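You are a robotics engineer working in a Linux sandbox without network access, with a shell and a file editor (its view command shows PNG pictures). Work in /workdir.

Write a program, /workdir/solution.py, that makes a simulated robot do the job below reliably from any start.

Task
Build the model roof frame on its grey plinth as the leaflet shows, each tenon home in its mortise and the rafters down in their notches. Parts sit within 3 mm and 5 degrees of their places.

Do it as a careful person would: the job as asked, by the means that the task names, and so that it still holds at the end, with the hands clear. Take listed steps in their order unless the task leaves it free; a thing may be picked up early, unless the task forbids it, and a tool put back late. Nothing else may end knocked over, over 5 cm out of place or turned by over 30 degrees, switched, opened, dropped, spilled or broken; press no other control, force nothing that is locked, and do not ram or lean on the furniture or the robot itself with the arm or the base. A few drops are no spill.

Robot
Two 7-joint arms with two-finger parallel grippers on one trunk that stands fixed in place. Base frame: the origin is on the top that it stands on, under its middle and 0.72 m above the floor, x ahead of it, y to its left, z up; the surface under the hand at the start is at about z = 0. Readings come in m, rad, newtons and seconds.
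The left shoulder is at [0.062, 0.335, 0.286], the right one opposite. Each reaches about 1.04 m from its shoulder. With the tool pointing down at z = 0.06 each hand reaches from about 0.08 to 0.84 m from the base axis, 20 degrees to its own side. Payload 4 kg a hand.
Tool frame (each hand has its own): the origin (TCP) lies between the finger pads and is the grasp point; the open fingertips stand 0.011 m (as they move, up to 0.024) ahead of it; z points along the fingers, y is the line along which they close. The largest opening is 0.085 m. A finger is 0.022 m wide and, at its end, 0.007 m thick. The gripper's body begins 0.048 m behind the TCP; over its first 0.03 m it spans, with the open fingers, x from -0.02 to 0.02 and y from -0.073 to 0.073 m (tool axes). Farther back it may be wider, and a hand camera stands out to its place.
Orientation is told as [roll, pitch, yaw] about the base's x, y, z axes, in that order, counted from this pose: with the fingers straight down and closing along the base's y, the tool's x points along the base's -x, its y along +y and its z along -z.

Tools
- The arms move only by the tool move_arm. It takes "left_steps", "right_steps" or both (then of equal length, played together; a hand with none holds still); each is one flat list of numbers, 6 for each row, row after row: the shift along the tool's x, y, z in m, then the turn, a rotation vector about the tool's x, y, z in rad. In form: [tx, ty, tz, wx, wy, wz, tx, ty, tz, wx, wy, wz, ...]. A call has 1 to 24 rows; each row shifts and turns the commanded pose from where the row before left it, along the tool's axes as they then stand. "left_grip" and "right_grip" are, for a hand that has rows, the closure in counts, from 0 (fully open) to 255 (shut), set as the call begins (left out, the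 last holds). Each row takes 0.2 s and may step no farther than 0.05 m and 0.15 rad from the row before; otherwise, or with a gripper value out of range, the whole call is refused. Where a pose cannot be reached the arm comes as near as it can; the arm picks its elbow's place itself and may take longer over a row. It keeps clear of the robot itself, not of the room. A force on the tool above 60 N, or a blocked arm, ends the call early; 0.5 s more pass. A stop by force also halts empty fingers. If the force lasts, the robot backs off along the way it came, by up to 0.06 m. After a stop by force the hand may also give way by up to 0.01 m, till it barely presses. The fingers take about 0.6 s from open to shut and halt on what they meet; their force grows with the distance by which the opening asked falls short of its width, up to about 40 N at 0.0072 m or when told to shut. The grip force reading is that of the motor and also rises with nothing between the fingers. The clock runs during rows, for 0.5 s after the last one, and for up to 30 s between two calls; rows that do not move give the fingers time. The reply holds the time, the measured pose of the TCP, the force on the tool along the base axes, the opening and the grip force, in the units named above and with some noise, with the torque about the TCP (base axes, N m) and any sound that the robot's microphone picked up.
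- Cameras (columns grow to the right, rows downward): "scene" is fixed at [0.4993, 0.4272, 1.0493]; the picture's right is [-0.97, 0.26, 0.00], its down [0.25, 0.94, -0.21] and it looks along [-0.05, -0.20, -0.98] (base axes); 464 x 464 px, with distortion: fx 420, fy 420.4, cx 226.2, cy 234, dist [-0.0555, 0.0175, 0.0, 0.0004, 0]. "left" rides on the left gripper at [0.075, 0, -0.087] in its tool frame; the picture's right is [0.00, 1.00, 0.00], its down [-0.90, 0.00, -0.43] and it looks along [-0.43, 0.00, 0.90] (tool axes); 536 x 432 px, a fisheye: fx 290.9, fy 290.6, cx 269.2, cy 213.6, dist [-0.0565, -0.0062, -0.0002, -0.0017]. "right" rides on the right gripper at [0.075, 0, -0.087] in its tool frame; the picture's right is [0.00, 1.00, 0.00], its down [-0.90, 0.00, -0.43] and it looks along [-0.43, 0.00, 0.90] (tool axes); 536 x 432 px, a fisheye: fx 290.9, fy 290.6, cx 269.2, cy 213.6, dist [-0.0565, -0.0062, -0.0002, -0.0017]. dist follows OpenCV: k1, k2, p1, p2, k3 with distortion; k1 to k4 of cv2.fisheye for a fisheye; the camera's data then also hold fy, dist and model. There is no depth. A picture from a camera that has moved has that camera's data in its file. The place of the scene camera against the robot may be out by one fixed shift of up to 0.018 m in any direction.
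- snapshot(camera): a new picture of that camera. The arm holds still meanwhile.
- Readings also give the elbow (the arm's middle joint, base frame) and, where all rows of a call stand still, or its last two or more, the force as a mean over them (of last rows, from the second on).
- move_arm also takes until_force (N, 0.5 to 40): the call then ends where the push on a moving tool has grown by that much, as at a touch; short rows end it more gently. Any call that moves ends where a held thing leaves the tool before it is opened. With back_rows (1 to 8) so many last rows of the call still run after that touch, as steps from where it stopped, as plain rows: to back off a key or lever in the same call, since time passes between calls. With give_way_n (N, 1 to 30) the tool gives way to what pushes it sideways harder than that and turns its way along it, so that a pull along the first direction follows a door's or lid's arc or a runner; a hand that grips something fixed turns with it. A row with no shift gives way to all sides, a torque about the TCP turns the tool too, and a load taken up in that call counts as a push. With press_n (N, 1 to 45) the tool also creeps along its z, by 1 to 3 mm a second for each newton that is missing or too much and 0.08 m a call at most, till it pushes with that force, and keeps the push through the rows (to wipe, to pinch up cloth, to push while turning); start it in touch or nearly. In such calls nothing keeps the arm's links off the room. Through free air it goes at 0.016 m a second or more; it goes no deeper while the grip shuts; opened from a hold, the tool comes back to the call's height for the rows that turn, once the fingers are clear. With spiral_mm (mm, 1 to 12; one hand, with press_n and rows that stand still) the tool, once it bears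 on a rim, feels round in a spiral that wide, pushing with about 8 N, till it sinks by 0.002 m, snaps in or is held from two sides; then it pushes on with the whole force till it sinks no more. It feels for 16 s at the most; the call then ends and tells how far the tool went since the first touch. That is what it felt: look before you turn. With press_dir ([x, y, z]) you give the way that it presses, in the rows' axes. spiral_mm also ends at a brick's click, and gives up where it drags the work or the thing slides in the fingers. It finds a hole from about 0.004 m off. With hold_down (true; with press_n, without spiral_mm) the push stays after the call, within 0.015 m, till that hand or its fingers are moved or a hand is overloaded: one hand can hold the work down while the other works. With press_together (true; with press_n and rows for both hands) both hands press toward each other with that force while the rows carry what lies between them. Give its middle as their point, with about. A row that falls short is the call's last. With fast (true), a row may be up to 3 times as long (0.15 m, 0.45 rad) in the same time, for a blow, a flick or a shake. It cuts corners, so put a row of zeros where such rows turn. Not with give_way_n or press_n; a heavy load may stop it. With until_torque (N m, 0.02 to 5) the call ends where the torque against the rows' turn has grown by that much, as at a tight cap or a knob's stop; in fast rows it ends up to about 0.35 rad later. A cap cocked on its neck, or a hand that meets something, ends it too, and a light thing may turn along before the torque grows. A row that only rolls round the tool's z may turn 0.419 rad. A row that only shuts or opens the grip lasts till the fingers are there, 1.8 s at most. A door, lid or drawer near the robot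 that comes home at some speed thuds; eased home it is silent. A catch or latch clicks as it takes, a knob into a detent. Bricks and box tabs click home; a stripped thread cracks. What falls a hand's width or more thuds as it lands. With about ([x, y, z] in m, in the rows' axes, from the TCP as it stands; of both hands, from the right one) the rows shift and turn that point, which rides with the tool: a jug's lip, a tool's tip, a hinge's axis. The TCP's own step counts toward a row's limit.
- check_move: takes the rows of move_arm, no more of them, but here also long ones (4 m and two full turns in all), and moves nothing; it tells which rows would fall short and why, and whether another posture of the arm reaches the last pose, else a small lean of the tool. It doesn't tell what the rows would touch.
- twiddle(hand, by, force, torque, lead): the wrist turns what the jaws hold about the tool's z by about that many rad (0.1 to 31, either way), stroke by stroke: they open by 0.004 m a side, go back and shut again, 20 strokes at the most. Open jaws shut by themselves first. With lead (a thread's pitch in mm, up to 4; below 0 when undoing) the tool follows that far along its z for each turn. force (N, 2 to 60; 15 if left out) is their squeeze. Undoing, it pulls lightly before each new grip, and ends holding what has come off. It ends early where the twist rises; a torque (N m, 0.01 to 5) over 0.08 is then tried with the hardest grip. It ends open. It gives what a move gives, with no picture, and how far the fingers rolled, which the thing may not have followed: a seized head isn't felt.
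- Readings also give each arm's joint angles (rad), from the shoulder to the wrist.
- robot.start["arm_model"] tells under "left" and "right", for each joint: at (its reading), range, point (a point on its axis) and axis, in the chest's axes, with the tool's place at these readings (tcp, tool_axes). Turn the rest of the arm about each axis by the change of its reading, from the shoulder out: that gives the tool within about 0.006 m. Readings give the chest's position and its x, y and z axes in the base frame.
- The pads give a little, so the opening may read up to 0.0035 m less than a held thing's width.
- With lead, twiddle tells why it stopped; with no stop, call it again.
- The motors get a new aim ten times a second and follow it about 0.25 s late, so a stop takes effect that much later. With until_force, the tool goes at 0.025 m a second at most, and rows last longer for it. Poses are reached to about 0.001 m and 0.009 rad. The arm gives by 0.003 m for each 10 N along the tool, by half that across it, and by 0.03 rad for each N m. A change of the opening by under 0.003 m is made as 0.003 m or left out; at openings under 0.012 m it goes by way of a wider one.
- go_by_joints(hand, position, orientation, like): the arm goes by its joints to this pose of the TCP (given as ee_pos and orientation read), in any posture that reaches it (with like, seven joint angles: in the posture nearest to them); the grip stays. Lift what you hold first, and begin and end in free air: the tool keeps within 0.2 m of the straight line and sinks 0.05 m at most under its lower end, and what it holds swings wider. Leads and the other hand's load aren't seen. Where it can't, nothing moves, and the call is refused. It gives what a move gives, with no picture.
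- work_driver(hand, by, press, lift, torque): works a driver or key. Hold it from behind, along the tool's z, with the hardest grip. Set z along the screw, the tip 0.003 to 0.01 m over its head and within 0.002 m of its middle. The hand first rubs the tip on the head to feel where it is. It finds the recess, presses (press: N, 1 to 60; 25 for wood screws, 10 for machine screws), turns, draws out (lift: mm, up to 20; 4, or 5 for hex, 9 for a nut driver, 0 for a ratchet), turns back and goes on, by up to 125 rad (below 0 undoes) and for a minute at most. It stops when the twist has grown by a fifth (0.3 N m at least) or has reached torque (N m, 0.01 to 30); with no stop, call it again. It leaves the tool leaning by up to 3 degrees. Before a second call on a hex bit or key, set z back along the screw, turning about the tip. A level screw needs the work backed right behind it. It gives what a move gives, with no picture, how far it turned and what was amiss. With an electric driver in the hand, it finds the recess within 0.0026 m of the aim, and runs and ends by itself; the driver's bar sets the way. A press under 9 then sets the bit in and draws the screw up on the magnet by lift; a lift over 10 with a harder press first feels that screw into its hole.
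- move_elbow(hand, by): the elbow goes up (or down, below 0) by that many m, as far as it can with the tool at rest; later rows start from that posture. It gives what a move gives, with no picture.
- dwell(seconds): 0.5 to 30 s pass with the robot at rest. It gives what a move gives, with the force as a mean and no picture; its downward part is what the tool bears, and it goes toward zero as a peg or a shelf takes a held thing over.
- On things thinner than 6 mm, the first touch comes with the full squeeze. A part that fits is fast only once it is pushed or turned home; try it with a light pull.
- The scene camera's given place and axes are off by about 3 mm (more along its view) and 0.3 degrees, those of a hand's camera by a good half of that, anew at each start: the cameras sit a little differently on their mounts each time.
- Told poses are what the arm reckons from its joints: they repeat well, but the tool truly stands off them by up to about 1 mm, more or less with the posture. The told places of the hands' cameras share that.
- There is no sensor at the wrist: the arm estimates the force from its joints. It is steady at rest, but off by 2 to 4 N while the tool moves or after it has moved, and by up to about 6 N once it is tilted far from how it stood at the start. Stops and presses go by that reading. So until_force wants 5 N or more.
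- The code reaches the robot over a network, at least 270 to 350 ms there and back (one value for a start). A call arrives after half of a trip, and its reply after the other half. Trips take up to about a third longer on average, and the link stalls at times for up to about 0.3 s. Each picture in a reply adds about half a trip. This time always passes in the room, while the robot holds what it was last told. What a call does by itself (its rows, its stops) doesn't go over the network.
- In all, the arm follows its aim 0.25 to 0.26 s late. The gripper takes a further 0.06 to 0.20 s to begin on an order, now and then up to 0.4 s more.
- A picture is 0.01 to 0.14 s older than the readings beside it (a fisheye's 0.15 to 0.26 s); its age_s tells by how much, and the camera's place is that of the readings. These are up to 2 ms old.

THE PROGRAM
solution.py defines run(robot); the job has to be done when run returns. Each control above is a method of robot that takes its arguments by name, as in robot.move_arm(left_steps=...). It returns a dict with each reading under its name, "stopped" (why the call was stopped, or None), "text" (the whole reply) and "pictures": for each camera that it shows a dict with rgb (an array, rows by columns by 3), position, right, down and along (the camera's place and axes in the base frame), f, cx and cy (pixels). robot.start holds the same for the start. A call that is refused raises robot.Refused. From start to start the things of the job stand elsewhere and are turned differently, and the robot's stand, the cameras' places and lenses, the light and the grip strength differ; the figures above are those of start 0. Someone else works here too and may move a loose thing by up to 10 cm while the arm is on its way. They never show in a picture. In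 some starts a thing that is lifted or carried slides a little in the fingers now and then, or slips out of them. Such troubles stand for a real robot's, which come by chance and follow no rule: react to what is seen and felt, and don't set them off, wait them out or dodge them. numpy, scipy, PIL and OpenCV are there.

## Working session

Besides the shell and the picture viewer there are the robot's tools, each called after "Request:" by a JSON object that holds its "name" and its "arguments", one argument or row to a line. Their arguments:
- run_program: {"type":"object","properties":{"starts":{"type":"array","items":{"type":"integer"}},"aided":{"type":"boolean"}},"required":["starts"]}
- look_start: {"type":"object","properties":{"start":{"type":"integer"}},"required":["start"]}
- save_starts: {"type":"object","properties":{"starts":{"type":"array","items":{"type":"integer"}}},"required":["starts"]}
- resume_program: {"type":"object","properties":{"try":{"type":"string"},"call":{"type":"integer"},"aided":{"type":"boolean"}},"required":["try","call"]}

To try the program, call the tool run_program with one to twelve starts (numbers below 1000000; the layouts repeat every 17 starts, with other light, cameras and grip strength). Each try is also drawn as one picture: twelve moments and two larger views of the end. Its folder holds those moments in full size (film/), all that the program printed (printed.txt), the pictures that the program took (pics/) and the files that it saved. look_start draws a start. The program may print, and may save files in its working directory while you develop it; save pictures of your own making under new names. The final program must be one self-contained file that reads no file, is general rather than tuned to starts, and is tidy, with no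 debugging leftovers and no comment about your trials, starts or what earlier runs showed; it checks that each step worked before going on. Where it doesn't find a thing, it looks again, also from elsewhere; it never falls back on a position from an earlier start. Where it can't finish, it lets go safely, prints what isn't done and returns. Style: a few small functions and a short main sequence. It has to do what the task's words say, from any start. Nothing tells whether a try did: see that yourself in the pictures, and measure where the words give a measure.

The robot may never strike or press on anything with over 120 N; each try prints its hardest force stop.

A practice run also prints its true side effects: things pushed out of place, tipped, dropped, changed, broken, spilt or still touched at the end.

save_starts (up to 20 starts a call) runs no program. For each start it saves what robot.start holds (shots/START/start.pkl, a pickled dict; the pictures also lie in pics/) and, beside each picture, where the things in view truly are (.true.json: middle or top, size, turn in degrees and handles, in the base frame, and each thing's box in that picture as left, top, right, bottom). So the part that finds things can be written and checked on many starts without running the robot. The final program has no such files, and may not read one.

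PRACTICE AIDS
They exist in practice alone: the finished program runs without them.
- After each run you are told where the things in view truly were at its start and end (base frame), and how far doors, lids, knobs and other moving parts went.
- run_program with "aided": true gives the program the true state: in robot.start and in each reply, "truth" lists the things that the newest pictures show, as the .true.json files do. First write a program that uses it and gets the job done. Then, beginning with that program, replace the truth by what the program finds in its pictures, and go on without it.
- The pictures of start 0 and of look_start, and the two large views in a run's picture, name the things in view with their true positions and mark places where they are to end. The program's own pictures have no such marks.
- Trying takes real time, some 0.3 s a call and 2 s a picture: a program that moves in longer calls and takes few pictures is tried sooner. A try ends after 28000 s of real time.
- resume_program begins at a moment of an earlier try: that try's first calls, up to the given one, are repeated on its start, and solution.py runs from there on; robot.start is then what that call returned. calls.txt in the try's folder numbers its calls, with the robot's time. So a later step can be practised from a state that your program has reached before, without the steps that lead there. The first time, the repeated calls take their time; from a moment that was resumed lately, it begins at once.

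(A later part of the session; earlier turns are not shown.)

Request:
{"name": "run_program", "arguments": {
  "starts": [127,128,129,130,131,149,133,134,135,136,137,140]
}}

```text
start 127: the program ran to its end; ended at 669 s after 362 calls; force stops 0; side effects: none; picture: runs/029_start127/film.png
truly, at the start (base frame, m): model plinth middle [0.47, 0.191, 0.02], turned -179.0 degrees; long model post middle [0.262, 0.287, 0.067], turned -179.0 degrees; long model post middle [0.214, 0.285, 0.067], turned -179.0 degrees; long model post middle [0.166, 0.284, 0.067], turned -179.0 degrees; long model post middle [0.261, 0.335, 0.067], turned -179.0 degrees; model tie beam middle [0.556, 0.33, 0.017], turned -89.0 degrees; short model post middle [0.213, 0.333, 0.048], turned -179.0 degrees; model tie beam middle [0.374, 0.325, 0.017], turned -89.0 degrees; short model post middle [0.165, 0.332, 0.048], turned -179.0 degrees; notched model beam middle [0.674, 0.221, 0.017], turned -89.0 degrees; notched model beam middle [0.722, 0.222, 0.017], turned -89.0 degrees; notched model beam middle [0.846, 0.179, 0.014], turned 64.0 degrees; model rafter pair middle [0.288, 0.158, 0.067], turned -179.0 degrees; model rafter pair middle [0.242, 0.157, 0.067], turned -179.0 degrees; model rafter pair middle [0.196, 0.156, 0.067], turned -179.0 degrees; model rafter pair middle [0.151, 0.155, 0.067], turned -179.0 degrees
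truly, at the end (base frame, m): model plinth middle [0.47, 0.191, 0.02], turned -179.0 degrees; long model post middle [0.554, 0.248, 0.076], turned -179.0 degrees; long model post middle [0.384, 0.243, 0.076], turned 91.0 degrees; long model post middle [0.386, 0.134, 0.076], turned 91.0 degrees; long model post middle [0.556, 0.138, 0.076], turned -179.0 degrees; model tie beam middle [0.385, 0.188, 0.109], turned -179.0 degrees; short model post middle [0.555, 0.193, 0.143], turned -89.0 degrees; model tie beam middle [0.555, 0.193, 0.109], turned 2.0 degrees; short model post middle [0.385, 0.188, 0.143], turned -178.0 degrees; notched model beam middle [0.472, 0.136, 0.125], turned 2.0 degrees; notched model beam middle [0.469, 0.245, 0.125], turned 1.0 degrees; notched model beam middle [0.47, 0.191, 0.177], turned 2.0 degrees; model rafter pair middle [0.582, 0.193, 0.151], turned 2.0 degrees; model rafter pair middle [0.51, 0.192, 0.151], turned -178.0 degrees; model rafter pair middle [0.43, 0.19, 0.151], turned -178.0 degrees; model rafter pair middle [0.359, 0.187, 0.151], turned -179.0 degrees
The frame is built.

start 128: the program ran to its end; ended at 854 s after 455 calls; force stops 0; side effects: none; picture: runs/029_start128/film.png
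truly, at the start (base frame, m): model plinth middle [0.567, 0.173, 0.02], turned 176.0 degrees; long model post middle [0.369, 0.288, 0.067], turned 176.0 degrees; long model post middle [0.322, 0.292, 0.067], turned 176.0 degrees; long model post middle [0.274, 0.295, 0.067], turned 176.0 degrees; long model post middle [0.373, 0.336, 0.067], turned 176.0 degrees; model tie beam middle [0.666, 0.303, 0.017], turned -94.0 degrees; short model post middle [0.325, 0.34, 0.048], turned 176.0 degrees; model tie beam middle [0.485, 0.316, 0.017], turned -94.0 degrees; short model post middle [0.277, 0.343, 0.048], turned 176.0 degrees; notched model beam middle [0.773, 0.183, 0.017], turned -94.0 degrees; notched model beam middle [0.821, 0.18, 0.017], turned -94.0 degrees; notched model beam middle [0.869, 0.177, 0.017], turned -94.0 degrees; model rafter pair middle [0.383, 0.158, 0.067], turned 176.0 degrees; model rafter pair middle [0.337, 0.161, 0.067], turned 176.0 degrees; model rafter pair middle [0.291, 0.165, 0.067], turned 176.0 degrees; model rafter pair middle [0.246, 0.168, 0.067], turned 176.0 degrees
truly, at the end (base frame, m): model plinth middle [0.567, 0.173, 0.02], turned 176.0 degrees; long model post middle [0.656, 0.222, 0.076], turned -4.0 degrees; long model post middle [0.486, 0.234, 0.076], turned 176.0 degrees; long model post middle [0.479, 0.124, 0.076], turned 176.0 degrees; long model post middle [0.648, 0.113, 0.076], turned 176.0 degrees; model tie beam middle [0.482, 0.179, 0.109], turned 176.0 degrees; short model post middle [0.652, 0.168, 0.143], turned -94.0 degrees; model tie beam middle [0.652, 0.168, 0.109], turned 176.0 degrees; short model post middle [0.483, 0.179, 0.143], turned 176.0 degrees; notched model beam middle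 [0.564, 0.118, 0.125], turned -4.0 degrees; notched model beam middle [0.571, 0.228, 0.125], turned -4.0 degrees; notched model beam middle [0.567, 0.174, 0.177], turned 176.0 degrees; model rafter pair middle [0.679, 0.167, 0.151], turned 176.0 degrees; model rafter pair middle [0.608, 0.171, 0.151], turned 176.0 degrees; model rafter pair middle [0.528, 0.176, 0.151], turned 176.0 degrees; model rafter pair middle [0.456, 0.181, 0.151], turned 176.0 degrees
Trouble: stopped in row 6 (left hand): the held thing left the tool; the commanded pose is now the measured one
Trouble: the notched beam is not where it was seen
The frame is built.

start 129: the program ran to its end; ended at 665 s after 373 calls; force stops 0; side effects: none; picture: runs/029_start129/film.png
truly, at the start (base frame, m): model plinth middle [0.493, 0.184, 0.02], turned 178.0 degrees; long model post middle [0.291, 0.29, 0.067], turned 178.0 degrees; long model post middle [0.243, 0.292, 0.067], turned 178.0 degrees; long model post middle [0.195, 0.293, 0.067], turned 178.0 degrees; long model post middle [0.293, 0.338, 0.067], turned 178.0 degrees; model tie beam middle [0.577, 0.311, 0.017], turned 86.0 degrees; short model post middle [0.245, 0.34, 0.048], turned 178.0 degrees; model tie beam middle [0.405, 0.323, 0.017], turned -92.0 degrees; short model post middle [0.197, 0.341, 0.048], turned 178.0 degrees; notched model beam middle [0.699, 0.203, 0.017], turned -92.0 degrees; notched model beam middle [0.747, 0.201, 0.017], turned -92.0 degrees; notched model beam middle [0.827, 0.128, 0.017], turned -79.0 degrees; model rafter pair middle [0.311, 0.161, 0.067], turned 178.0 degrees; model rafter pair middle [0.265, 0.162, 0.067], turned 178.0 degrees; model rafter pair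 middle [0.219, 0.163, 0.067], turned 178.0 degrees; model rafter pair middle [0.173, 0.165, 0.067], turned 178.0 degrees
truly, at the end (base frame, m): model plinth middle [0.494, 0.184, 0.02], turned 178.0 degrees; long model post middle [0.58, 0.236, 0.076], turned 178.0 degrees; long model post middle [0.411, 0.241, 0.076], turned 178.0 degrees; long model post middle [0.408, 0.131, 0.076], turned 178.0 degrees; long model post middle [0.577, 0.126, 0.076], turned 178.0 degrees; model tie beam middle [0.409, 0.186, 0.109], turned -2.0 degrees; short model post middle [0.579, 0.181, 0.143], turned 179.0 degrees; model tie beam middle [0.579, 0.181, 0.109], turned 179.0 degrees; short model post middle [0.409, 0.185, 0.143], turned 179.0 degrees; notched model beam middle [0.493, 0.128, 0.125], turned -1.0 degrees; notched model beam middle [0.495, 0.238, 0.125], turned -1.0 degrees; notched model beam middle [0.494, 0.184, 0.177], turned -1.0 degrees; model rafter pair middle [0.606, 0.181, 0.151], turned 179.0 degrees; model rafter pair middle [0.534, 0.182, 0.151], turned -1.0 degrees; model rafter pair middle [0.454, 0.184, 0.151], turned -1.0 degrees; model rafter pair middle [0.382, 0.186, 0.151], turned -1.0 degrees
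The frame is built.

start 130: the program ran to its end; ended at 641 s after 355 calls; force stops 0; side effects: none; picture: runs/029_start130/film.png
truly, at the start (base frame, m): model plinth middle [0.509, 0.178, 0.02], turned 180.0 degrees; long model post middle [0.305, 0.28, 0.067], turned 180.0 degrees; long model post middle [0.257, 0.281, 0.067], turned 180.0 degrees; long model post middle [0.209, 0.281, 0.067], turned 180.0 degrees; long model post middle [0.305, 0.328, 0.067], turned 180.0 degrees; model tie beam middle [0.682, 0.283, 0.017], turned -179.0 degrees; short model post middle [0.257, 0.329, 0.048], turned 180.0 degrees; model tie beam middle [0.418, 0.315, 0.017], turned -90.0 degrees; short model post middle [0.209, 0.329, 0.048], turned 180.0 degrees; notched model beam middle [0.714, 0.201, 0.017], turned -90.0 degrees; notched model beam middle [0.762, 0.201, 0.017], turned -90.0 degrees; notched model beam middle [0.817, 0.257, 0.017], turned -82.0 degrees; model rafter pair middle [0.326, 0.151, 0.067], turned 180.0 degrees; model rafter pair middle [0.28, 0.151, 0.067], turned 180.0 degrees; model rafter pair middle [0.234, 0.152, 0.067], turned 180.0 degrees; model rafter pair middle [0.188, 0.152, 0.067], turned 180.0 degrees
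truly, at the end (base frame, m): model plinth middle [0.509, 0.178, 0.02], turned 180.0 degrees; long model post middle [0.595, 0.232, 0.076], turned 179.0 degrees; long model post middle [0.425, 0.233, 0.076], turned 180.0 degrees; long model post middle [0.424, 0.123, 0.076], turned 180.0 degrees; long model post middle [0.594, 0.122, 0.076], turned 90.0 degrees; model tie beam middle [0.424, 0.178, 0.109], turned 0.0 degrees; short model post middle [0.595, 0.177, 0.143], turned 179.0 degrees; model tie beam middle [0.594, 0.177, 0.109], turned 179.0 degrees; short model post middle [0.424, 0.178, 0.143], turned 180.0 degrees; notched model beam middle [0.509, 0.123, 0.125], turned 0.0 degrees; notched model beam middle [0.51, 0.233, 0.125], turned -1.0 degrees; notched model beam middle [0.51, 0.178, 0.177], turned 0.0 degrees; model rafter pair middle [0.622, 0.177, 0.151], turned -1.0 degrees; model rafter pair middle [0.55, 0.177, 0.151], turned 179.0 degrees; model rafter pair middle [0.469, 0.178, 0.151], turned 179.0 degrees; model rafter pair middle [0.398, 0.178, 0.151], turned 179.0 degrees
The frame is built.

start 131: the program ran to its end; ended at 937 s after 466 calls; force stops 0; side effects: none; picture: runs/029_start131/film.png
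truly, at the start (base frame, m): model plinth middle [0.479, 0.179, 0.02], turned -180.0 degrees; long model post middle [0.274, 0.28, 0.067], turned -180.0 degrees; long model post middle [0.226, 0.28, 0.067], turned -180.0 degrees; long model post middle [0.178, 0.279, 0.067], turned -180.0 degrees; long model post middle [0.274, 0.328, 0.067], turned -180.0 degrees; model tie beam middle [0.587, 0.373, 0.009], turned -94.0 degrees; short model post middle [0.226, 0.328, 0.048], turned -180.0 degrees; model tie beam middle [0.373, 0.379, 0.009], turned 93.0 degrees; short model post middle [0.178, 0.327, 0.048], turned -180.0 degrees; notched model beam middle [0.684, 0.205, 0.017], turned -90.0 degrees; notched model beam middle [0.904, 0.193, 0.008], turned -71.0 degrees; notched model beam middle [0.78, 0.205, 0.017], turned -90.0 degrees; model rafter pair middle [0.297, 0.151, 0.067], turned -180.0 degrees; model rafter pair middle [0.251, 0.151, 0.067], turned -180.0 degrees; model rafter pair middle [0.205, 0.15, 0.067], turned -180.0 degrees; model rafter pair middle [0.159, 0.15, 0.067], turned -180.0 degrees
truly, at the end (base frame, m): model plinth middle [0.479, 0.179, 0.02], turned -180.0 degrees; long model post middle [0.564, 0.235, 0.076], turned -180.0 degrees; long model post middle [0.395, 0.234, 0.076], turned -180.0 degrees; long model post middle [0.395, 0.124, 0.076], turned -180.0 degrees; long model post middle [0.565, 0.125, 0.076], turned -180.0 degrees; model tie beam middle [0.395, 0.179, 0.109], turned 0.0 degrees; short model post middle [0.565, 0.18, 0.143], turned -90.0 degrees; model tie beam middle [0.565, 0.18, 0.109], turned -180.0 degrees; short model post middle [0.395, 0.179, 0.143], turned -179.0 degrees; notched model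 beam middle [0.48, 0.125, 0.125], turned 0.0 degrees; notched model beam middle [0.48, 0.18, 0.177], turned -179.0 degrees; notched model beam middle [0.48, 0.234, 0.125], turned 0.0 degrees; model rafter pair middle [0.592, 0.181, 0.151], turned -180.0 degrees; model rafter pair middle [0.52, 0.181, 0.151], turned -180.0 degrees; model rafter pair middle [0.44, 0.179, 0.151], turned -180.0 degrees; model rafter pair middle [0.368, 0.179, 0.151], turned -180.0 degrees
Trouble: no tie beam that can be taken
Trouble: stopped in row 6 (left hand): the held thing left the tool; the commanded pose is now the measured one
Trouble: the grasp missed
The frame is built.

start 149: the program ran to its end; ended at 983 s after 472 calls; force stops 0; side effects: none; picture: runs/029_start149/film.png
truly, at the start (base frame, m): model plinth middle [0.496, 0.191, 0.02], turned 178.0 degrees; long model post middle [0.294, 0.298, 0.067], turned 178.0 degrees; long model post middle [0.246, 0.3, 0.067], turned 178.0 degrees; long model post middle [0.198, 0.301, 0.067], turned 178.0 degrees; long model post middle [0.296, 0.346, 0.067], turned 178.0 degrees; model tie beam middle [0.606, 0.297, 0.017], turned -90.0 degrees; short model post middle [0.248, 0.348, 0.048], turned 178.0 degrees; model tie beam middle [0.408, 0.331, 0.017], turned -92.0 degrees; short model post middle [0.2, 0.349, 0.048], turned 178.0 degrees; notched model beam middle [0.867, 0.25, 0.009], turned 92.0 degrees; notched model beam middle [0.746, 0.161, 0.017], turned 87.0 degrees; notched model beam middle [0.798, 0.207, 0.017], turned -92.0 degrees; model rafter pair middle [0.313, 0.169, 0.067], turned 178.0 degrees; model rafter pair middle [0.267, 0.17, 0.067], turned 178.0 degrees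; model rafter pair middle [0.221, 0.172, 0.067], turned 178.0 degrees; model rafter pair middle [0.175, 0.173, 0.067], turned 178.0 degrees
truly, at the end (base frame, m): model plinth middle [0.496, 0.191, 0.02], turned 178.0 degrees; long model post middle [0.583, 0.243, 0.076], turned 178.0 degrees; long model post middle [0.413, 0.249, 0.076], turned 88.0 degrees; long model post middle [0.409, 0.139, 0.076], turned 88.0 degrees; long model post middle [0.579, 0.133, 0.076], turned -2.0 degrees; model tie beam middle [0.411, 0.194, 0.109], turned 178.0 degrees; short model post middle [0.581, 0.188, 0.143], turned -92.0 degrees; model tie beam middle [0.581, 0.189, 0.109], turned 178.0 degrees; short model post middle [0.411, 0.194, 0.143], turned 178.0 degrees; notched model beam middle [0.496, 0.191, 0.177], turned -2.0 degrees; notched model beam middle [0.494, 0.136, 0.125], turned 178.0 degrees; notched model beam middle [0.498, 0.246, 0.125], turned -2.0 degrees; model rafter pair middle [0.608, 0.188, 0.151], turned -2.0 degrees; model rafter pair middle [0.536, 0.19, 0.151], turned 178.0 degrees; model rafter pair middle [0.456, 0.193, 0.151], turned 178.0 degrees; model rafter pair middle [0.384, 0.195, 0.151], turned -2.0 degrees
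Trouble: it is not known how the long post lies
Trouble: stopped in row 7 (left hand): the held thing left the tool; the commanded pose is now the measured one
Trouble: the rafter pair is not seated
The frame is built.

start 133: the program ran to its end; ended at 721 s after 396 calls; force stops 0; side effects: none; picture: runs/029_start133/film.png
truly, at the start (base frame, m): model plinth middle [0.492, 0.177, 0.02], turned 180.0 degrees; long model post middle [0.288, 0.28, 0.067], turned 180.0 degrees; long model post middle [0.24, 0.28, 0.067], turned 180.0 degrees; long model post middle [0.192, 0.28, 0.067], turned 180.0 degrees; long model post middle [0.288, 0.328, 0.067], turned 180.0 degrees; model tie beam middle [0.607, 0.309, 0.017], turned -75.0 degrees; short model post middle [0.24, 0.328, 0.048], turned 180.0 degrees; model tie beam middle [0.401, 0.315, 0.017], turned -90.0 degrees; short model post middle [0.192, 0.328, 0.048], turned 180.0 degrees; notched model beam middle [0.73, 0.252, 0.017], turned 78.0 degrees; notched model beam middle [0.908, 0.235, 0.008], turned -97.0 degrees; notched model beam middle [0.794, 0.2, 0.017], turned -90.0 degrees; model rafter pair middle [0.31, 0.151, 0.067], turned 180.0 degrees; model rafter pair middle [0.264, 0.151, 0.067], turned 180.0 degrees; model rafter pair middle [0.218, 0.151, 0.067], turned 180.0 degrees; model rafter pair middle [0.172, 0.152, 0.067], turned 180.0 degrees
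truly, at the end (base frame, m): model plinth middle [0.493, 0.177, 0.02], turned 180.0 degrees; long model post middle [0.579, 0.231, 0.076], turned 180.0 degrees; long model post middle [0.409, 0.233, 0.076], turned 180.0 degrees; long model post middle [0.408, 0.123, 0.076], turned 180.0 degrees; long model post middle [0.578, 0.122, 0.076], turned 180.0 degrees; model tie beam middle [0.408, 0.178, 0.109], turned 179.0 degrees; short model post middle [0.579, 0.176, 0.143], turned 179.0 degrees; model tie beam middle [0.578, 0.176, 0.109], turned 180.0 degrees; short model post middle [0.409, 0.178, 0.143], turned 179.0 degrees; notched model beam middle [0.493, 0.122, 0.125], turned 180.0 degrees; notched model beam middle [0.494, 0.177, 0.177], turned 0.0 degrees; notched model beam middle [0.494, 0.232, 0.125], turned 0.0 degrees; model rafter pair middle [0.606, 0.176, 0.151], turned -1.0 degrees; model rafter pair middle [0.534, 0.177, 0.151], turned 179.0 degrees; model rafter pair middle [0.453, 0.177, 0.151], turned 179.0 degrees; model rafter pair middle [0.382, 0.178, 0.151], turned 179.0 degrees
The frame is built.

start 134: the program ran to its end; ended at 652 s after 366 calls; force stops 0; side effects: none; picture: runs/029_start134/film.png
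truly, at the start (base frame, m): model plinth middle [0.505, 0.174, 0.02], turned 179.0 degrees; long model post middle [0.301, 0.278, 0.067], turned 179.0 degrees; long model post middle [0.253, 0.279, 0.067], turned 179.0 degrees; long model post middle [0.205, 0.279, 0.067], turned 179.0 degrees; long model post middle [0.302, 0.326, 0.067], turned 179.0 degrees; model tie beam middle [0.586, 0.298, 0.017], turned 76.0 degrees; short model post middle [0.254, 0.327, 0.048], turned 179.0 degrees; model tie beam middle [0.415, 0.313, 0.017], turned -91.0 degrees; short model post middle [0.206, 0.327, 0.048], turned 179.0 degrees; notched model beam middle [0.71, 0.196, 0.017], turned -91.0 degrees; notched model beam middle [0.758, 0.196, 0.017], turned -91.0 degrees; notched model beam middle [0.83, 0.154, 0.017], turned 78.0 degrees; model rafter pair middle [0.323, 0.149, 0.067], turned 179.0 degrees; model rafter pair middle [0.277, 0.149, 0.067], turned 179.0 degrees; model rafter pair middle [0.231, 0.15, 0.067], turned 179.0 degrees; model rafter pair middle [0.185, 0.151, 0.067], turned 179.0 degrees
truly, at the end (base frame, m): model plinth middle [0.505, 0.174, 0.02], turned 179.0 degrees; long model post middle [0.591, 0.228, 0.076], turned 179.0 degrees; long model post middle [0.421, 0.23, 0.076], turned 179.0 degrees; long model post middle [0.42, 0.12, 0.076], turned 179.0 degrees; long model post middle [0.59, 0.118, 0.076], turned 179.0 degrees; model tie beam middle [0.421, 0.176, 0.109], turned -1.0 degrees; short model post middle [0.591, 0.173, 0.143], turned 179.0 degrees; model tie beam middle [0.591, 0.173, 0.109], turned 179.0 degrees; short model post middle [0.421, 0.176, 0.143], turned 179.0 degrees; notched model beam middle [0.505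, 0.119, 0.125], turned -1.0 degrees; notched model beam middle [0.507, 0.23, 0.125], turned -1.0 degrees; notched model beam middle [0.506, 0.174, 0.177], turned -1.0 degrees; model rafter pair middle [0.618, 0.172, 0.151], turned -1.0 degrees; model rafter pair middle [0.546, 0.174, 0.151], turned 179.0 degrees; model rafter pair middle [0.466, 0.175, 0.151], turned 179.0 degrees; model rafter pair middle [0.394, 0.176, 0.151], turned 179.0 degrees
The frame is built.

start 135: the program ran to its end; ended at 439 s after 234 calls; force stops 0; side effects: none; picture: runs/029_start135/film.png
truly, at the start (base frame, m): model plinth middle [0.569, 0.165, 0.02], turned 177.0 degrees; long model post middle [0.37, 0.278, 0.067], turned 177.0 degrees; long model post middle [0.322, 0.28, 0.067], turned 177.0 degrees; long model post middle [0.274, 0.283, 0.067], turned 177.0 degrees; long model post middle [0.373, 0.326, 0.067], turned 177.0 degrees; model tie beam middle [0.667, 0.296, 0.017], turned -93.0 degrees; short model post middle [0.325, 0.328, 0.048], turned 177.0 degrees; model tie beam middle [0.506, 0.327, 0.017], turned -61.0 degrees; short model post middle [0.277, 0.331, 0.048], turned 177.0 degrees; notched model beam middle [0.775, 0.178, 0.017], turned -93.0 degrees; notched model beam middle [0.823, 0.175, 0.017], turned -93.0 degrees; notched model beam middle [0.921, 0.14, 0.015], turned 74.0 degrees; model rafter pair middle [0.386, 0.148, 0.067], turned 177.0 degrees; model rafter pair middle [0.34, 0.15, 0.067], turned 177.0 degrees; model rafter pair middle [0.294, 0.153, 0.067], turned 177.0 degrees; model rafter pair middle [0.248, 0.156, 0.067], turned 177.0 degrees
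truly, at the end (base frame, m): model plinth middle [0.569, 0.165, 0.02], turned 177.0 degrees; long model post middle [0.657, 0.215, 0.076], turned 177.0 degrees; long model post middle [0.322, 0.28, 0.067], turned 177.0 degrees; long model post middle [0.274, 0.283, 0.067], turned 177.0 degrees; long model post middle [0.501, 0.292, 0.029], turned -133.0 degrees; model tie beam middle [0.667, 0.296, 0.017], turned -93.0 degrees; short model post middle [0.325, 0.328, 0.048], turned 177.0 degrees; model tie beam middle [0.506, 0.327, 0.017], turned -61.0 degrees; short model post middle [0.277, 0.331, 0.048], turned 177.0 degrees; notched model beam middle [0.775, 0.178, 0.017], turned -93.0 degrees; notched model beam middle [0.823, 0.175, 0.017], turned -93.0 degrees; notched model beam middle [0.921, 0.14, 0.015], turned 74.0 degrees; model rafter pair middle [0.386, 0.148, 0.067], turned 177.0 degrees; model rafter pair middle [0.34, 0.15, 0.067], turned 177.0 degrees; model rafter pair middle [0.294, 0.153, 0.067], turned 177.0 degrees; model rafter pair middle [0.248, 0.156, 0.067], turned 177.0 degrees
Trouble: stopped in row 11 (left hand): the held thing left the tool; the commanded pose is now the measured one
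Trouble: the long post is not where it was seen
Trouble: the frame is not where it was
Trouble: out of reach
Trouble: out of reach
Trouble: out of reach
Trouble: out of reach
Trouble: out of reach
Trouble: out of reach
Trouble: out of reach
Trouble: out of reach
Trouble: out of reach
Trouble: out of reach
Trouble: out of reach
Trouble: out of reach
Trouble: out of reach
Trouble: out of reach
Trouble: out of reach
Trouble: out of reach
Trouble: out of reach
Not done: long post, long post, long post, tie beam, tie beam, notched beam, notched beam, short post, short post, notched beam, rafter pair, rafter pair, rafter pair, rafter pair

start 136: the program ran to its end; ended at 755 s after 400 calls; force stops 0; side effects: none; picture: runs/029_start136/film.png
truly, at the start (base frame, m): model plinth middle [0.496, 0.188, 0.02], turned 180.0 degrees; long model post middle [0.292, 0.29, 0.067], turned 180.0 degrees; long model post middle [0.244, 0.29, 0.067], turned 180.0 degrees; long model post middle [0.196, 0.291, 0.067], turned 180.0 degrees; long model post middle [0.292, 0.338, 0.067], turned 180.0 degrees; model tie beam middle [0.587, 0.324, 0.017], turned -90.0 degrees; short model post middle [0.244, 0.338, 0.048], turned 180.0 degrees; model tie beam middle [0.405, 0.325, 0.017], turned -90.0 degrees; short model post middle [0.196, 0.339, 0.048], turned 180.0 degrees; notched model beam middle [0.701, 0.211, 0.017], turned -90.0 degrees; notched model beam middle [0.749, 0.211, 0.017], turned -90.0 degrees; notched model beam middle [0.859, 0.213, 0.008], turned 91.0 degrees; model rafter pair middle [0.314, 0.161, 0.067], turned 180.0 degrees; model rafter pair middle [0.268, 0.161, 0.067], turned 180.0 degrees; model rafter pair middle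 [0.222, 0.162, 0.067], turned 180.0 degrees; model rafter pair middle [0.176, 0.162, 0.067], turned 180.0 degrees
truly, at the end (base frame, m): model plinth middle [0.496, 0.188, 0.02], turned 180.0 degrees; long model post middle [0.582, 0.242, 0.076], turned 180.0 degrees; long model post middle [0.412, 0.243, 0.076], turned 180.0 degrees; long model post middle [0.411, 0.133, 0.076], turned 180.0 degrees; long model post middle [0.581, 0.132, 0.076], turned 180.0 degrees; model tie beam middle [0.411, 0.188, 0.109], turned 180.0 degrees; short model post middle [0.581, 0.187, 0.143], turned 180.0 degrees; model tie beam middle [0.581, 0.187, 0.109], turned 0.0 degrees; short model post middle [0.411, 0.188, 0.143], turned 180.0 degrees; notched model beam middle [0.496, 0.133, 0.125], turned 0.0 degrees; notched model beam middle [0.496, 0.243, 0.125], turned 0.0 degrees; notched model beam middle [0.496, 0.188, 0.177], turned 0.0 degrees; model rafter pair middle [0.608, 0.188, 0.151], turned 180.0 degrees; model rafter pair middle [0.536, 0.187, 0.151], turned 0.0 degrees; model rafter pair middle [0.456, 0.188, 0.151], turned 0.0 degrees; model rafter pair middle [0.384, 0.189, 0.151], turned 180.0 degrees
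Trouble: the rafter pair does not go in
The frame is built.

start 137: the program ran to its end; ended at 810 s after 415 calls; force stops 0; side effects: none; picture: runs/029_start137/film.png
truly, at the start (base frame, m): model plinth middle [0.562, 0.203, 0.02], turned 179.0 degrees; long model post middle [0.359, 0.307, 0.067], turned 179.0 degrees; long model post middle [0.311, 0.308, 0.067], turned 179.0 degrees; long model post middle [0.263, 0.309, 0.067], turned 179.0 degrees; long model post middle [0.359, 0.355, 0.067], turned 179.0 degrees; model tie beam middle [0.931, 0.204, 0.009], turned -27.0 degrees; short model post middle [0.311, 0.356, 0.048], turned 179.0 degrees; model tie beam middle [0.472, 0.342, 0.017], turned -91.0 degrees; short model post middle [0.263, 0.357, 0.048], turned 179.0 degrees; notched model beam middle [0.768, 0.225, 0.017], turned -91.0 degrees; notched model beam middle [0.816, 0.225, 0.017], turned -91.0 degrees; notched model beam middle [0.864, 0.224, 0.017], turned -91.0 degrees; model rafter pair middle [0.38, 0.178, 0.067], turned 179.0 degrees; model rafter pair middle [0.334, 0.179, 0.067], turned 179.0 degrees; model rafter pair middle [0.288, 0.179, 0.067], turned 179.0 degrees; model rafter pair middle [0.242, 0.18, 0.067], turned 179.0 degrees
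truly, at the end (base frame, m): model plinth middle [0.562, 0.203, 0.02], turned 179.0 degrees; long model post middle [0.647, 0.147, 0.076], turned 179.0 degrees; long model post middle [0.478, 0.26, 0.076], turned 89.0 degrees; long model post middle [0.477, 0.15, 0.076], turned 179.0 degrees; long model post middle [0.649, 0.257, 0.076], turned -1.0 degrees; model tie beam middle [0.478, 0.205, 0.109], turned -1.0 degrees; short model post middle [0.648, 0.202, 0.143], turned 179.0 degrees; model tie beam middle [0.648, 0.202, 0.109], turned -1.0 degrees; short model post middle [0.478, 0.205, 0.143], turned 179.0 degrees; notched model beam middle [0.562, 0.148, 0.125], turned -1.0 degrees; notched model beam middle [0.564, 0.258, 0.125], turned -1.0 degrees; notched model beam middle [0.563, 0.204, 0.177], turned 179.0 degrees; model rafter pair middle [0.675, 0.201, 0.151], turned -1.0 degrees; model rafter pair middle [0.603, 0.203, 0.151], turned 179.0 degrees; model rafter pair middle [0.523, 0.204, 0.151], turned 179.0 degrees; model rafter pair middle [0.451, 0.205, 0.151], turned 179.0 degrees
Trouble: stopped in row 3 (left hand): the held thing left the tool; the commanded pose is now the measured one
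The frame is built.

start 140: the program ran to its end; ended at 873 s after 414 calls; force stops 0; side effects: none; picture: runs/029_start140/film.png
truly, at the start (base frame, m): model plinth middle [0.487, 0.175, 0.02], turned 177.0 degrees; long model post middle [0.287, 0.286, 0.067], turned 177.0 degrees; long model post middle [0.239, 0.288, 0.067], turned 177.0 degrees; long model post middle [0.191, 0.291, 0.067], turned 177.0 degrees; long model post middle [0.289, 0.334, 0.067], turned 177.0 degrees; model tie beam middle [0.587, 0.327, 0.017], turned -86.0 degrees; short model post middle [0.241, 0.336, 0.048], turned 177.0 degrees; model tie beam middle [0.421, 0.371, 0.009], turned -93.0 degrees; short model post middle [0.193, 0.339, 0.048], turned 177.0 degrees; notched model beam middle [0.703, 0.24, 0.017], turned 90.0 degrees; notched model beam middle [0.74, 0.188, 0.017], turned -93.0 degrees; notched model beam middle [0.887, 0.15, 0.008], turned 68.0 degrees; model rafter pair middle [0.303, 0.156, 0.067], turned 177.0 degrees; model rafter pair middle [0.257, 0.158, 0.067], turned 177.0 degrees; model rafter pair middle [0.212, 0.161, 0.067], turned 177.0 degrees; model rafter pair middle [0.166, 0.163, 0.067], turned 177.0 degrees
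truly, at the end (base frame, m): model plinth middle [0.487, 0.175, 0.02], turned 177.0 degrees; long model post middle [0.575, 0.226, 0.076], turned 177.0 degrees; long model post middle [0.405, 0.234, 0.076], turned 177.0 degrees; long model post middle [0.399, 0.124, 0.076], turned 87.0 degrees; long model post middle [0.569, 0.116, 0.076], turned 87.0 degrees; model tie beam middle [0.402, 0.179, 0.109], turned 177.0 degrees; short model post middle [0.572, 0.172, 0.143], turned 178.0 degrees; model tie beam middle [0.572, 0.172, 0.109], turned 177.0 degrees; short model post middle [0.403, 0.179, 0.143], turned 177.0 degrees; notched model beam middle [0.484, 0.121, 0.125], turned 177.0 degrees; notched model beam middle [0.49, 0.23, 0.125], turned -2.0 degrees; notched model beam middle [0.488, 0.176, 0.177], turned 177.0 degrees; model rafter pair middle [0.599, 0.171, 0.151], turned 177.0 degrees; model rafter pair middle [0.528, 0.173, 0.151], turned -3.0 degrees; model rafter pair middle [0.448, 0.178, 0.151], turned 177.0 degrees; model rafter pair middle [0.376, 0.181, 0.151], turned -3.0 degrees
Trouble: the tie beam is not where it was seen
The frame is built.
```

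```bash
cd /workdir && ls && ls runs/029_start135 runs/029_start135/pics | head -80 && cat runs/029_start135/printed.txt && tail -60 runs/029_start135/calls.txt | cut -c1-220
```

```text
__pycache__
b.sh
base.py
cal0.pkl
chk.py
dev.py
devhook.py
drops.pkl
e1.py
e2.py
e3.py
e4.py
e5.py
e6.py
e7.py
e8.py
ed.py
first_025_start100.pkl
first_025_start101.pkl
first_025_start102.pkl
first_025_start103.pkl
hunt.py
keep_013.py
keep_final1.py
keep_final2.py
keep_final3.py
mk.sh
o46a.txt
o46b.txt
o49a.txt
o49b.txt
o49c.txt
o49p.txt
o49r.txt
o49t.txt
o54.txt
pics
pv.py
pv2.py
runs
shots
solution.py
src
src_bak14
src_bak15
src_bak18
src_bak25
src_bak26
src_bak27
src_bak28
src_bak29
start0
t1.py
t10.py
t11.py
t12.py
t13.py
t14.py
t15.py
t16.py
t17.py
t18.py
t19.py
t2.py
t20.py
t21.py
t22.py
t23.py
t24.py
t25.py
t26.py
t27.py
t28.py
t29.py
t3.py
t30.py
t31.py
t32.py
t33.py
t34.py
t35.py
t36.py
t37.py
t38.py
t39.py
t4.py
t40.py
t41.py
t42.py
t43.py
t44.py
t45.py
t46.py
t47.py
t48.py
t49.py
t5.py
t50.py
t51.py
t52.py
t53.py
t54.py
t55.py
t56.py
t56a.py
t57.py
t58.py
t6.py
t7.py
t8.py
t9.py
tab.py
tr.py
tt.py
v
v.png
vlib.py
x1.py
runs/029_start135:
calls.txt
film
film.png
pics
printed.txt
solution.py

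runs/029_start135/pics:
000_left.json
000_left.png
000_right.json
000_right.png
000_scene.json
000_scene.png
003_scene.json
003_scene.png
008_left.json
008_left.png
010_left.json
010_left.png
012_left.json
012_left.png
015_left.json
015_left.png
018_left.json
018_left.png
020_left.json
020_left.png
023_left.json
023_left.png
025_left.json
025_left.png
030_left.json
030_left.png
036_left.json
036_left.png
039_left.json
039_left.png
041_left.json
041_left.png
043_left.json
043_left.png
047_left.json
047_left.png
051_left.json
051_left.png
057_left.json
057_left.png
065_left.json
065_left.png
067_left.json
067_left.png
069_left.json
069_left.png
073_left.json
073_left.png
076_left.json
076_left.png
078_left.json
078_left.png
080_left.json
080_left.png
083_left.json
083_left.png
087_left.json
087_left.png
093_left.json
093_left.png
097_left.json
097_left.png
104_left.json
104_left.png
109_left.json
109_left.png
111_left.json
111_left.png
113_left.json
113_left.png
115_left.json
Trouble: stopped in row 11 (left hand): the held thing left the tool; the commanded pose is now the measured one
Trouble: the long post is not where it was seen
Trouble: the frame is not where it was
Trouble: out of reach
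Trouble: out of reach
Trouble: out of reach
Trouble: out of reach
Trouble: out of reach
Trouble: out of reach
Trouble: out of reach
Trouble: out of reach
Trouble: out of reach
Trouble: out of reach
Trouble: out of reach
Trouble: out of reach
Trouble: out of reach
Trouble: out of reach
Trouble: out of reach
Trouble: out of reach
Trouble: out of reach
Not done: long post, long post, long post, tie beam, tie beam, notched beam, notched beam, short post, short post, notched beam, rafter pair, rafter pair, rafter pair, rafter pair
175 375.3 s move_arm
176 376.3 s move_arm
177 377.4 s move_arm
178 377.7 s snapshot
179 379.4 s move_arm
180 380.5 s move_elbow
181 381.7 s move_arm
182 382.6 s move_arm
183 383.6 s move_arm
184 383.9 s snapshot
185 385.6 s move_arm
186 386.7 s move_elbow
187 387.8 s move_arm
188 388.8 s move_arm
189 389.7 s move_arm
190 390.0 s snapshot
191 391.7 s move_arm
192 392.8 s move_elbow
193 393.8 s move_arm
194 394.8 s move_arm
195 395.8 s move_arm
196 396.0 s snapshot
197 397.7 s move_arm
198 398.8 s move_elbow
199 399.8 s move_arm
200 400.8 s move_arm
201 401.8 s move_arm
202 402.1 s snapshot
203 403.8 s move_arm
204 404.9 s move_elbow
205 405.9 s move_arm
206 406.9 s move_arm
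207 407.9 s move_arm
208 408.2 s snapshot
209 409.9 s move_arm
210 411.0 s move_elbow
211 412.0 s move_arm
212 413.1 s move_arm
213 414.1 s move_arm
214 414.3 s snapshot
215 415.9 s move_arm
216 417.0 s move_elbow
217 418.0 s move_arm
218 419.0 s move_arm
219 420.0 s move_arm
220 420.3 s snapshot
221 421.9 s move_arm
222 423.0 s move_elbow
223 424.0 s move_arm
224 425.0 s move_arm
225 426.0 s move_arm
226 426.3 s snapshot
227 427.9 s move_arm
228 428.9 s move_arm
229 429.2 s snapshot
230 433.5 s move_elbow
231 435.2 s move_arm
232 436.8 s move_arm
233 438.0 s move_arm
234 439.2 s move_arm
```

```bash
cd /workdir && cat src/d_arm.py
```

```text
# ---------------------------------------------------------------- the arm

class Trouble(Exception):
    """A step went wrong; it may be tried again."""


def pointing_down(x, y, z, yaw):
    return shift(x, y, z) @ turn(Z, yaw) @ turn(Y, 180)


class Arm:
    """One arm: its commanded pose (aim), its measured pose (told) and its camera."""

    def __init__(self, robot, side):
        self.robot, self.side = robot, side
        self.read(robot.start)
        self.aim = self.told
        model = robot.start['arm_model'][side]
        shoulder, elbow, wrist = np.array(model['point'])[1::2] * 1000
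        self.shoulder = shoulder + np.array(robot.start['chest position']) * 1000
        self.upper, self.fore = norm(elbow - shoulder), norm(wrist - elbow)
        self.length = norm(np.array(model['tcp']) * 1000 - wrist)
        self.mount = Frame(inv(self.told) @ camera_pose(robot.start['pictures'][side]))

    def read(self, reply):
        self.told = shift(*np.array(reply[self.side + '_ee_pos']) * 1000)
        self.told[:3, :3] = Rotation.from_euler('xyz', reply[self.side + '_orientation']).as_matrix()
        self.told = self.told @ turn(Y, 180)
        self.opening = reply[self.side + '_width'] * 1000
        self.force = np.array(reply[self.side + '_force'])
        self.elbow = np.array(reply[self.side + '_elbow']) * 1000

    def posture(self, T):
        """Distance from shoulder to wrist, and the wrist's bend and roll (degrees), with the elbow up."""
        to_wrist = T[:3, 3] - self.length * T[:3, 2] - self.shoulder
        span = norm(to_wrist)
        hinge = np.cross(Z, to_wrist) / norm(to_wrist[:2])
        droop = np.arccos(np.clip((span ** 2 + self.fore ** 2 - self.upper ** 2) / (2 * span * self.fore), -1, 1))
        forearm = turn(hinge, np.degrees(droop))[:3, :3] @ to_wrist / span
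        axis = np.cross(T[:3, 2], forearm)
        return span, np.degrees(np.arccos(forearm @ T[:3, 2])), np.degrees(np.arctan2(axis @ T[:3, 0], axis @ T[:3, 1]))

    def reaches(self, T, ease):
        span, bend, roll = self.posture(T)
        return 261 - 2 * ease < span < self.upper + self.fore - 6 + ease and 8 - ease < bend < 110 + ease \
            and abs(roll) < 150 + 3 * ease

    def within_reach(self, T):
        """The pose shifted toward or away from the shoulder, and turned, as far as the arm's reach and wrist need."""
        for _ in range(8):
            *level, up = T[:3, 3] - self.length * T[:3, 2] - self.shoulder
            span = np.clip(norm([*level, up]), 262, self.upper + self.fore - 7)
            T = shift(*np.array(level) * (np.sqrt(span ** 2 - up ** 2) / norm(level) - 1), 0) @ T
            _, bend, roll = self.posture(T)
            if bend < 110:
                break
            T = T @ turn((np.sin(np.radians(roll)), np.cos(np.radians(roll)), 0), (bend - 109) / 2)
        return T

    def between(self, A, B, step=45.):
        """Poses from A to B on a straight line, rolling the way round that the wrist allows."""
        roll = self.posture(B)[2] - self.posture(A)[2]
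        swing = gap(A, B @ turn(Z, -roll))[3:]
        whole = norm(swing + np.radians(roll) * Z)
        count = int(max(norm(B[:3, 3] - A[:3, 3]) / step, whole / (step / 330)) - 1e-6) + 1
        poses = []
        for s in np.arange(1, count + 1) / count:
            poses.append(A @ twist(np.r_[0, 0, 0, swing * s]) @ turn(Z, roll * s))
            poses[-1][:3, 3] = A[:3, 3] + s * (B[:3, 3] - A[:3, 3])
        return poses

    def move(self, *goals, opening=None, step=45., **options):
        """Goes through the goals; returns why it stopped early, or None."""
        poses = [self.aim]
        for goal in goals:
            poses += self.between(poses[-1], goal, step)
        if opening is not None:
            options[self.side + '_grip'] = int(np.clip(255 - 3 * opening, 0, 255))
        for first in range(0, len(poses) - 1, 24):
            leg = poses[first:first + 25]
            rows = np.array([gap(a, b) for a, b in zip(leg, leg[1:])]) * np.repeat([.001, 1], 3)
            reply = self.robot.move_arm(**{self.side + '_steps': rows.ravel().tolist()}, **options)
            self.read(reply)
            self.aim = leg[-1]
            if reply['stopped'] or 'out of reach' in reply['text']:
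                self.aim = self.stopped_at(leg) if 'as was asked' in str(reply['stopped']) else self.told
                return reply['stopped'] or 'out of reach'
        drift = gap(self.aim, self.told)
        if norm(self.force) < 4.5 and norm(drift[:3]) < 3:
            self.aim = self.aim @ twist(.35 * drift)

    def stopped_at(self, leg):
        """The commanded pose after a touch: on the rows' line, as far along as the tool got."""
        poses = [T for a, b in zip(leg, leg[1:]) for T in self.between(a, b, max(.1, norm(gap(a, b)[:3]) / 20))]
        return min([leg[0]] + poses, key=lambda T: norm(T[:3, 3] - self.told[:3, 3]))

    def raise_elbow(self):
        """Brings the elbow back up if it has sagged to one side."""
        to_wrist = self.told[:3, 3] - self.length * self.told[:3, 2] - self.shoulder
        span = norm(to_wrist)
        along = min((span ** 2 + self.upper ** 2 - self.fore ** 2) / (2 * span), self.upper)
        across = np.sqrt(self.upper ** 2 - along ** 2)
        top = self.shoulder[2] + (along * to_wrist[2] + across * norm(to_wrist[:2])) / span
        if top - self.elbow[2] > 20:
            print('  elbow', top - self.elbow[2], np.degrees(STATE['last']['left_joint angles']).round())  # dbg
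            self.read(self.robot.move_elbow(hand=self.side, by=(top - self.elbow[2] - 3) / 1000))
            print('  elbow', top - self.elbow[2], np.degrees(STATE['last']['left_joint angles']).round(), deg(gap(self.aim, self.told)))  # dbg

    def look(self):
        picture = self.robot.snapshot(camera=self.side)['pictures'][self.side]
        return View(picture, self.told, self.mount, self.opening)
```

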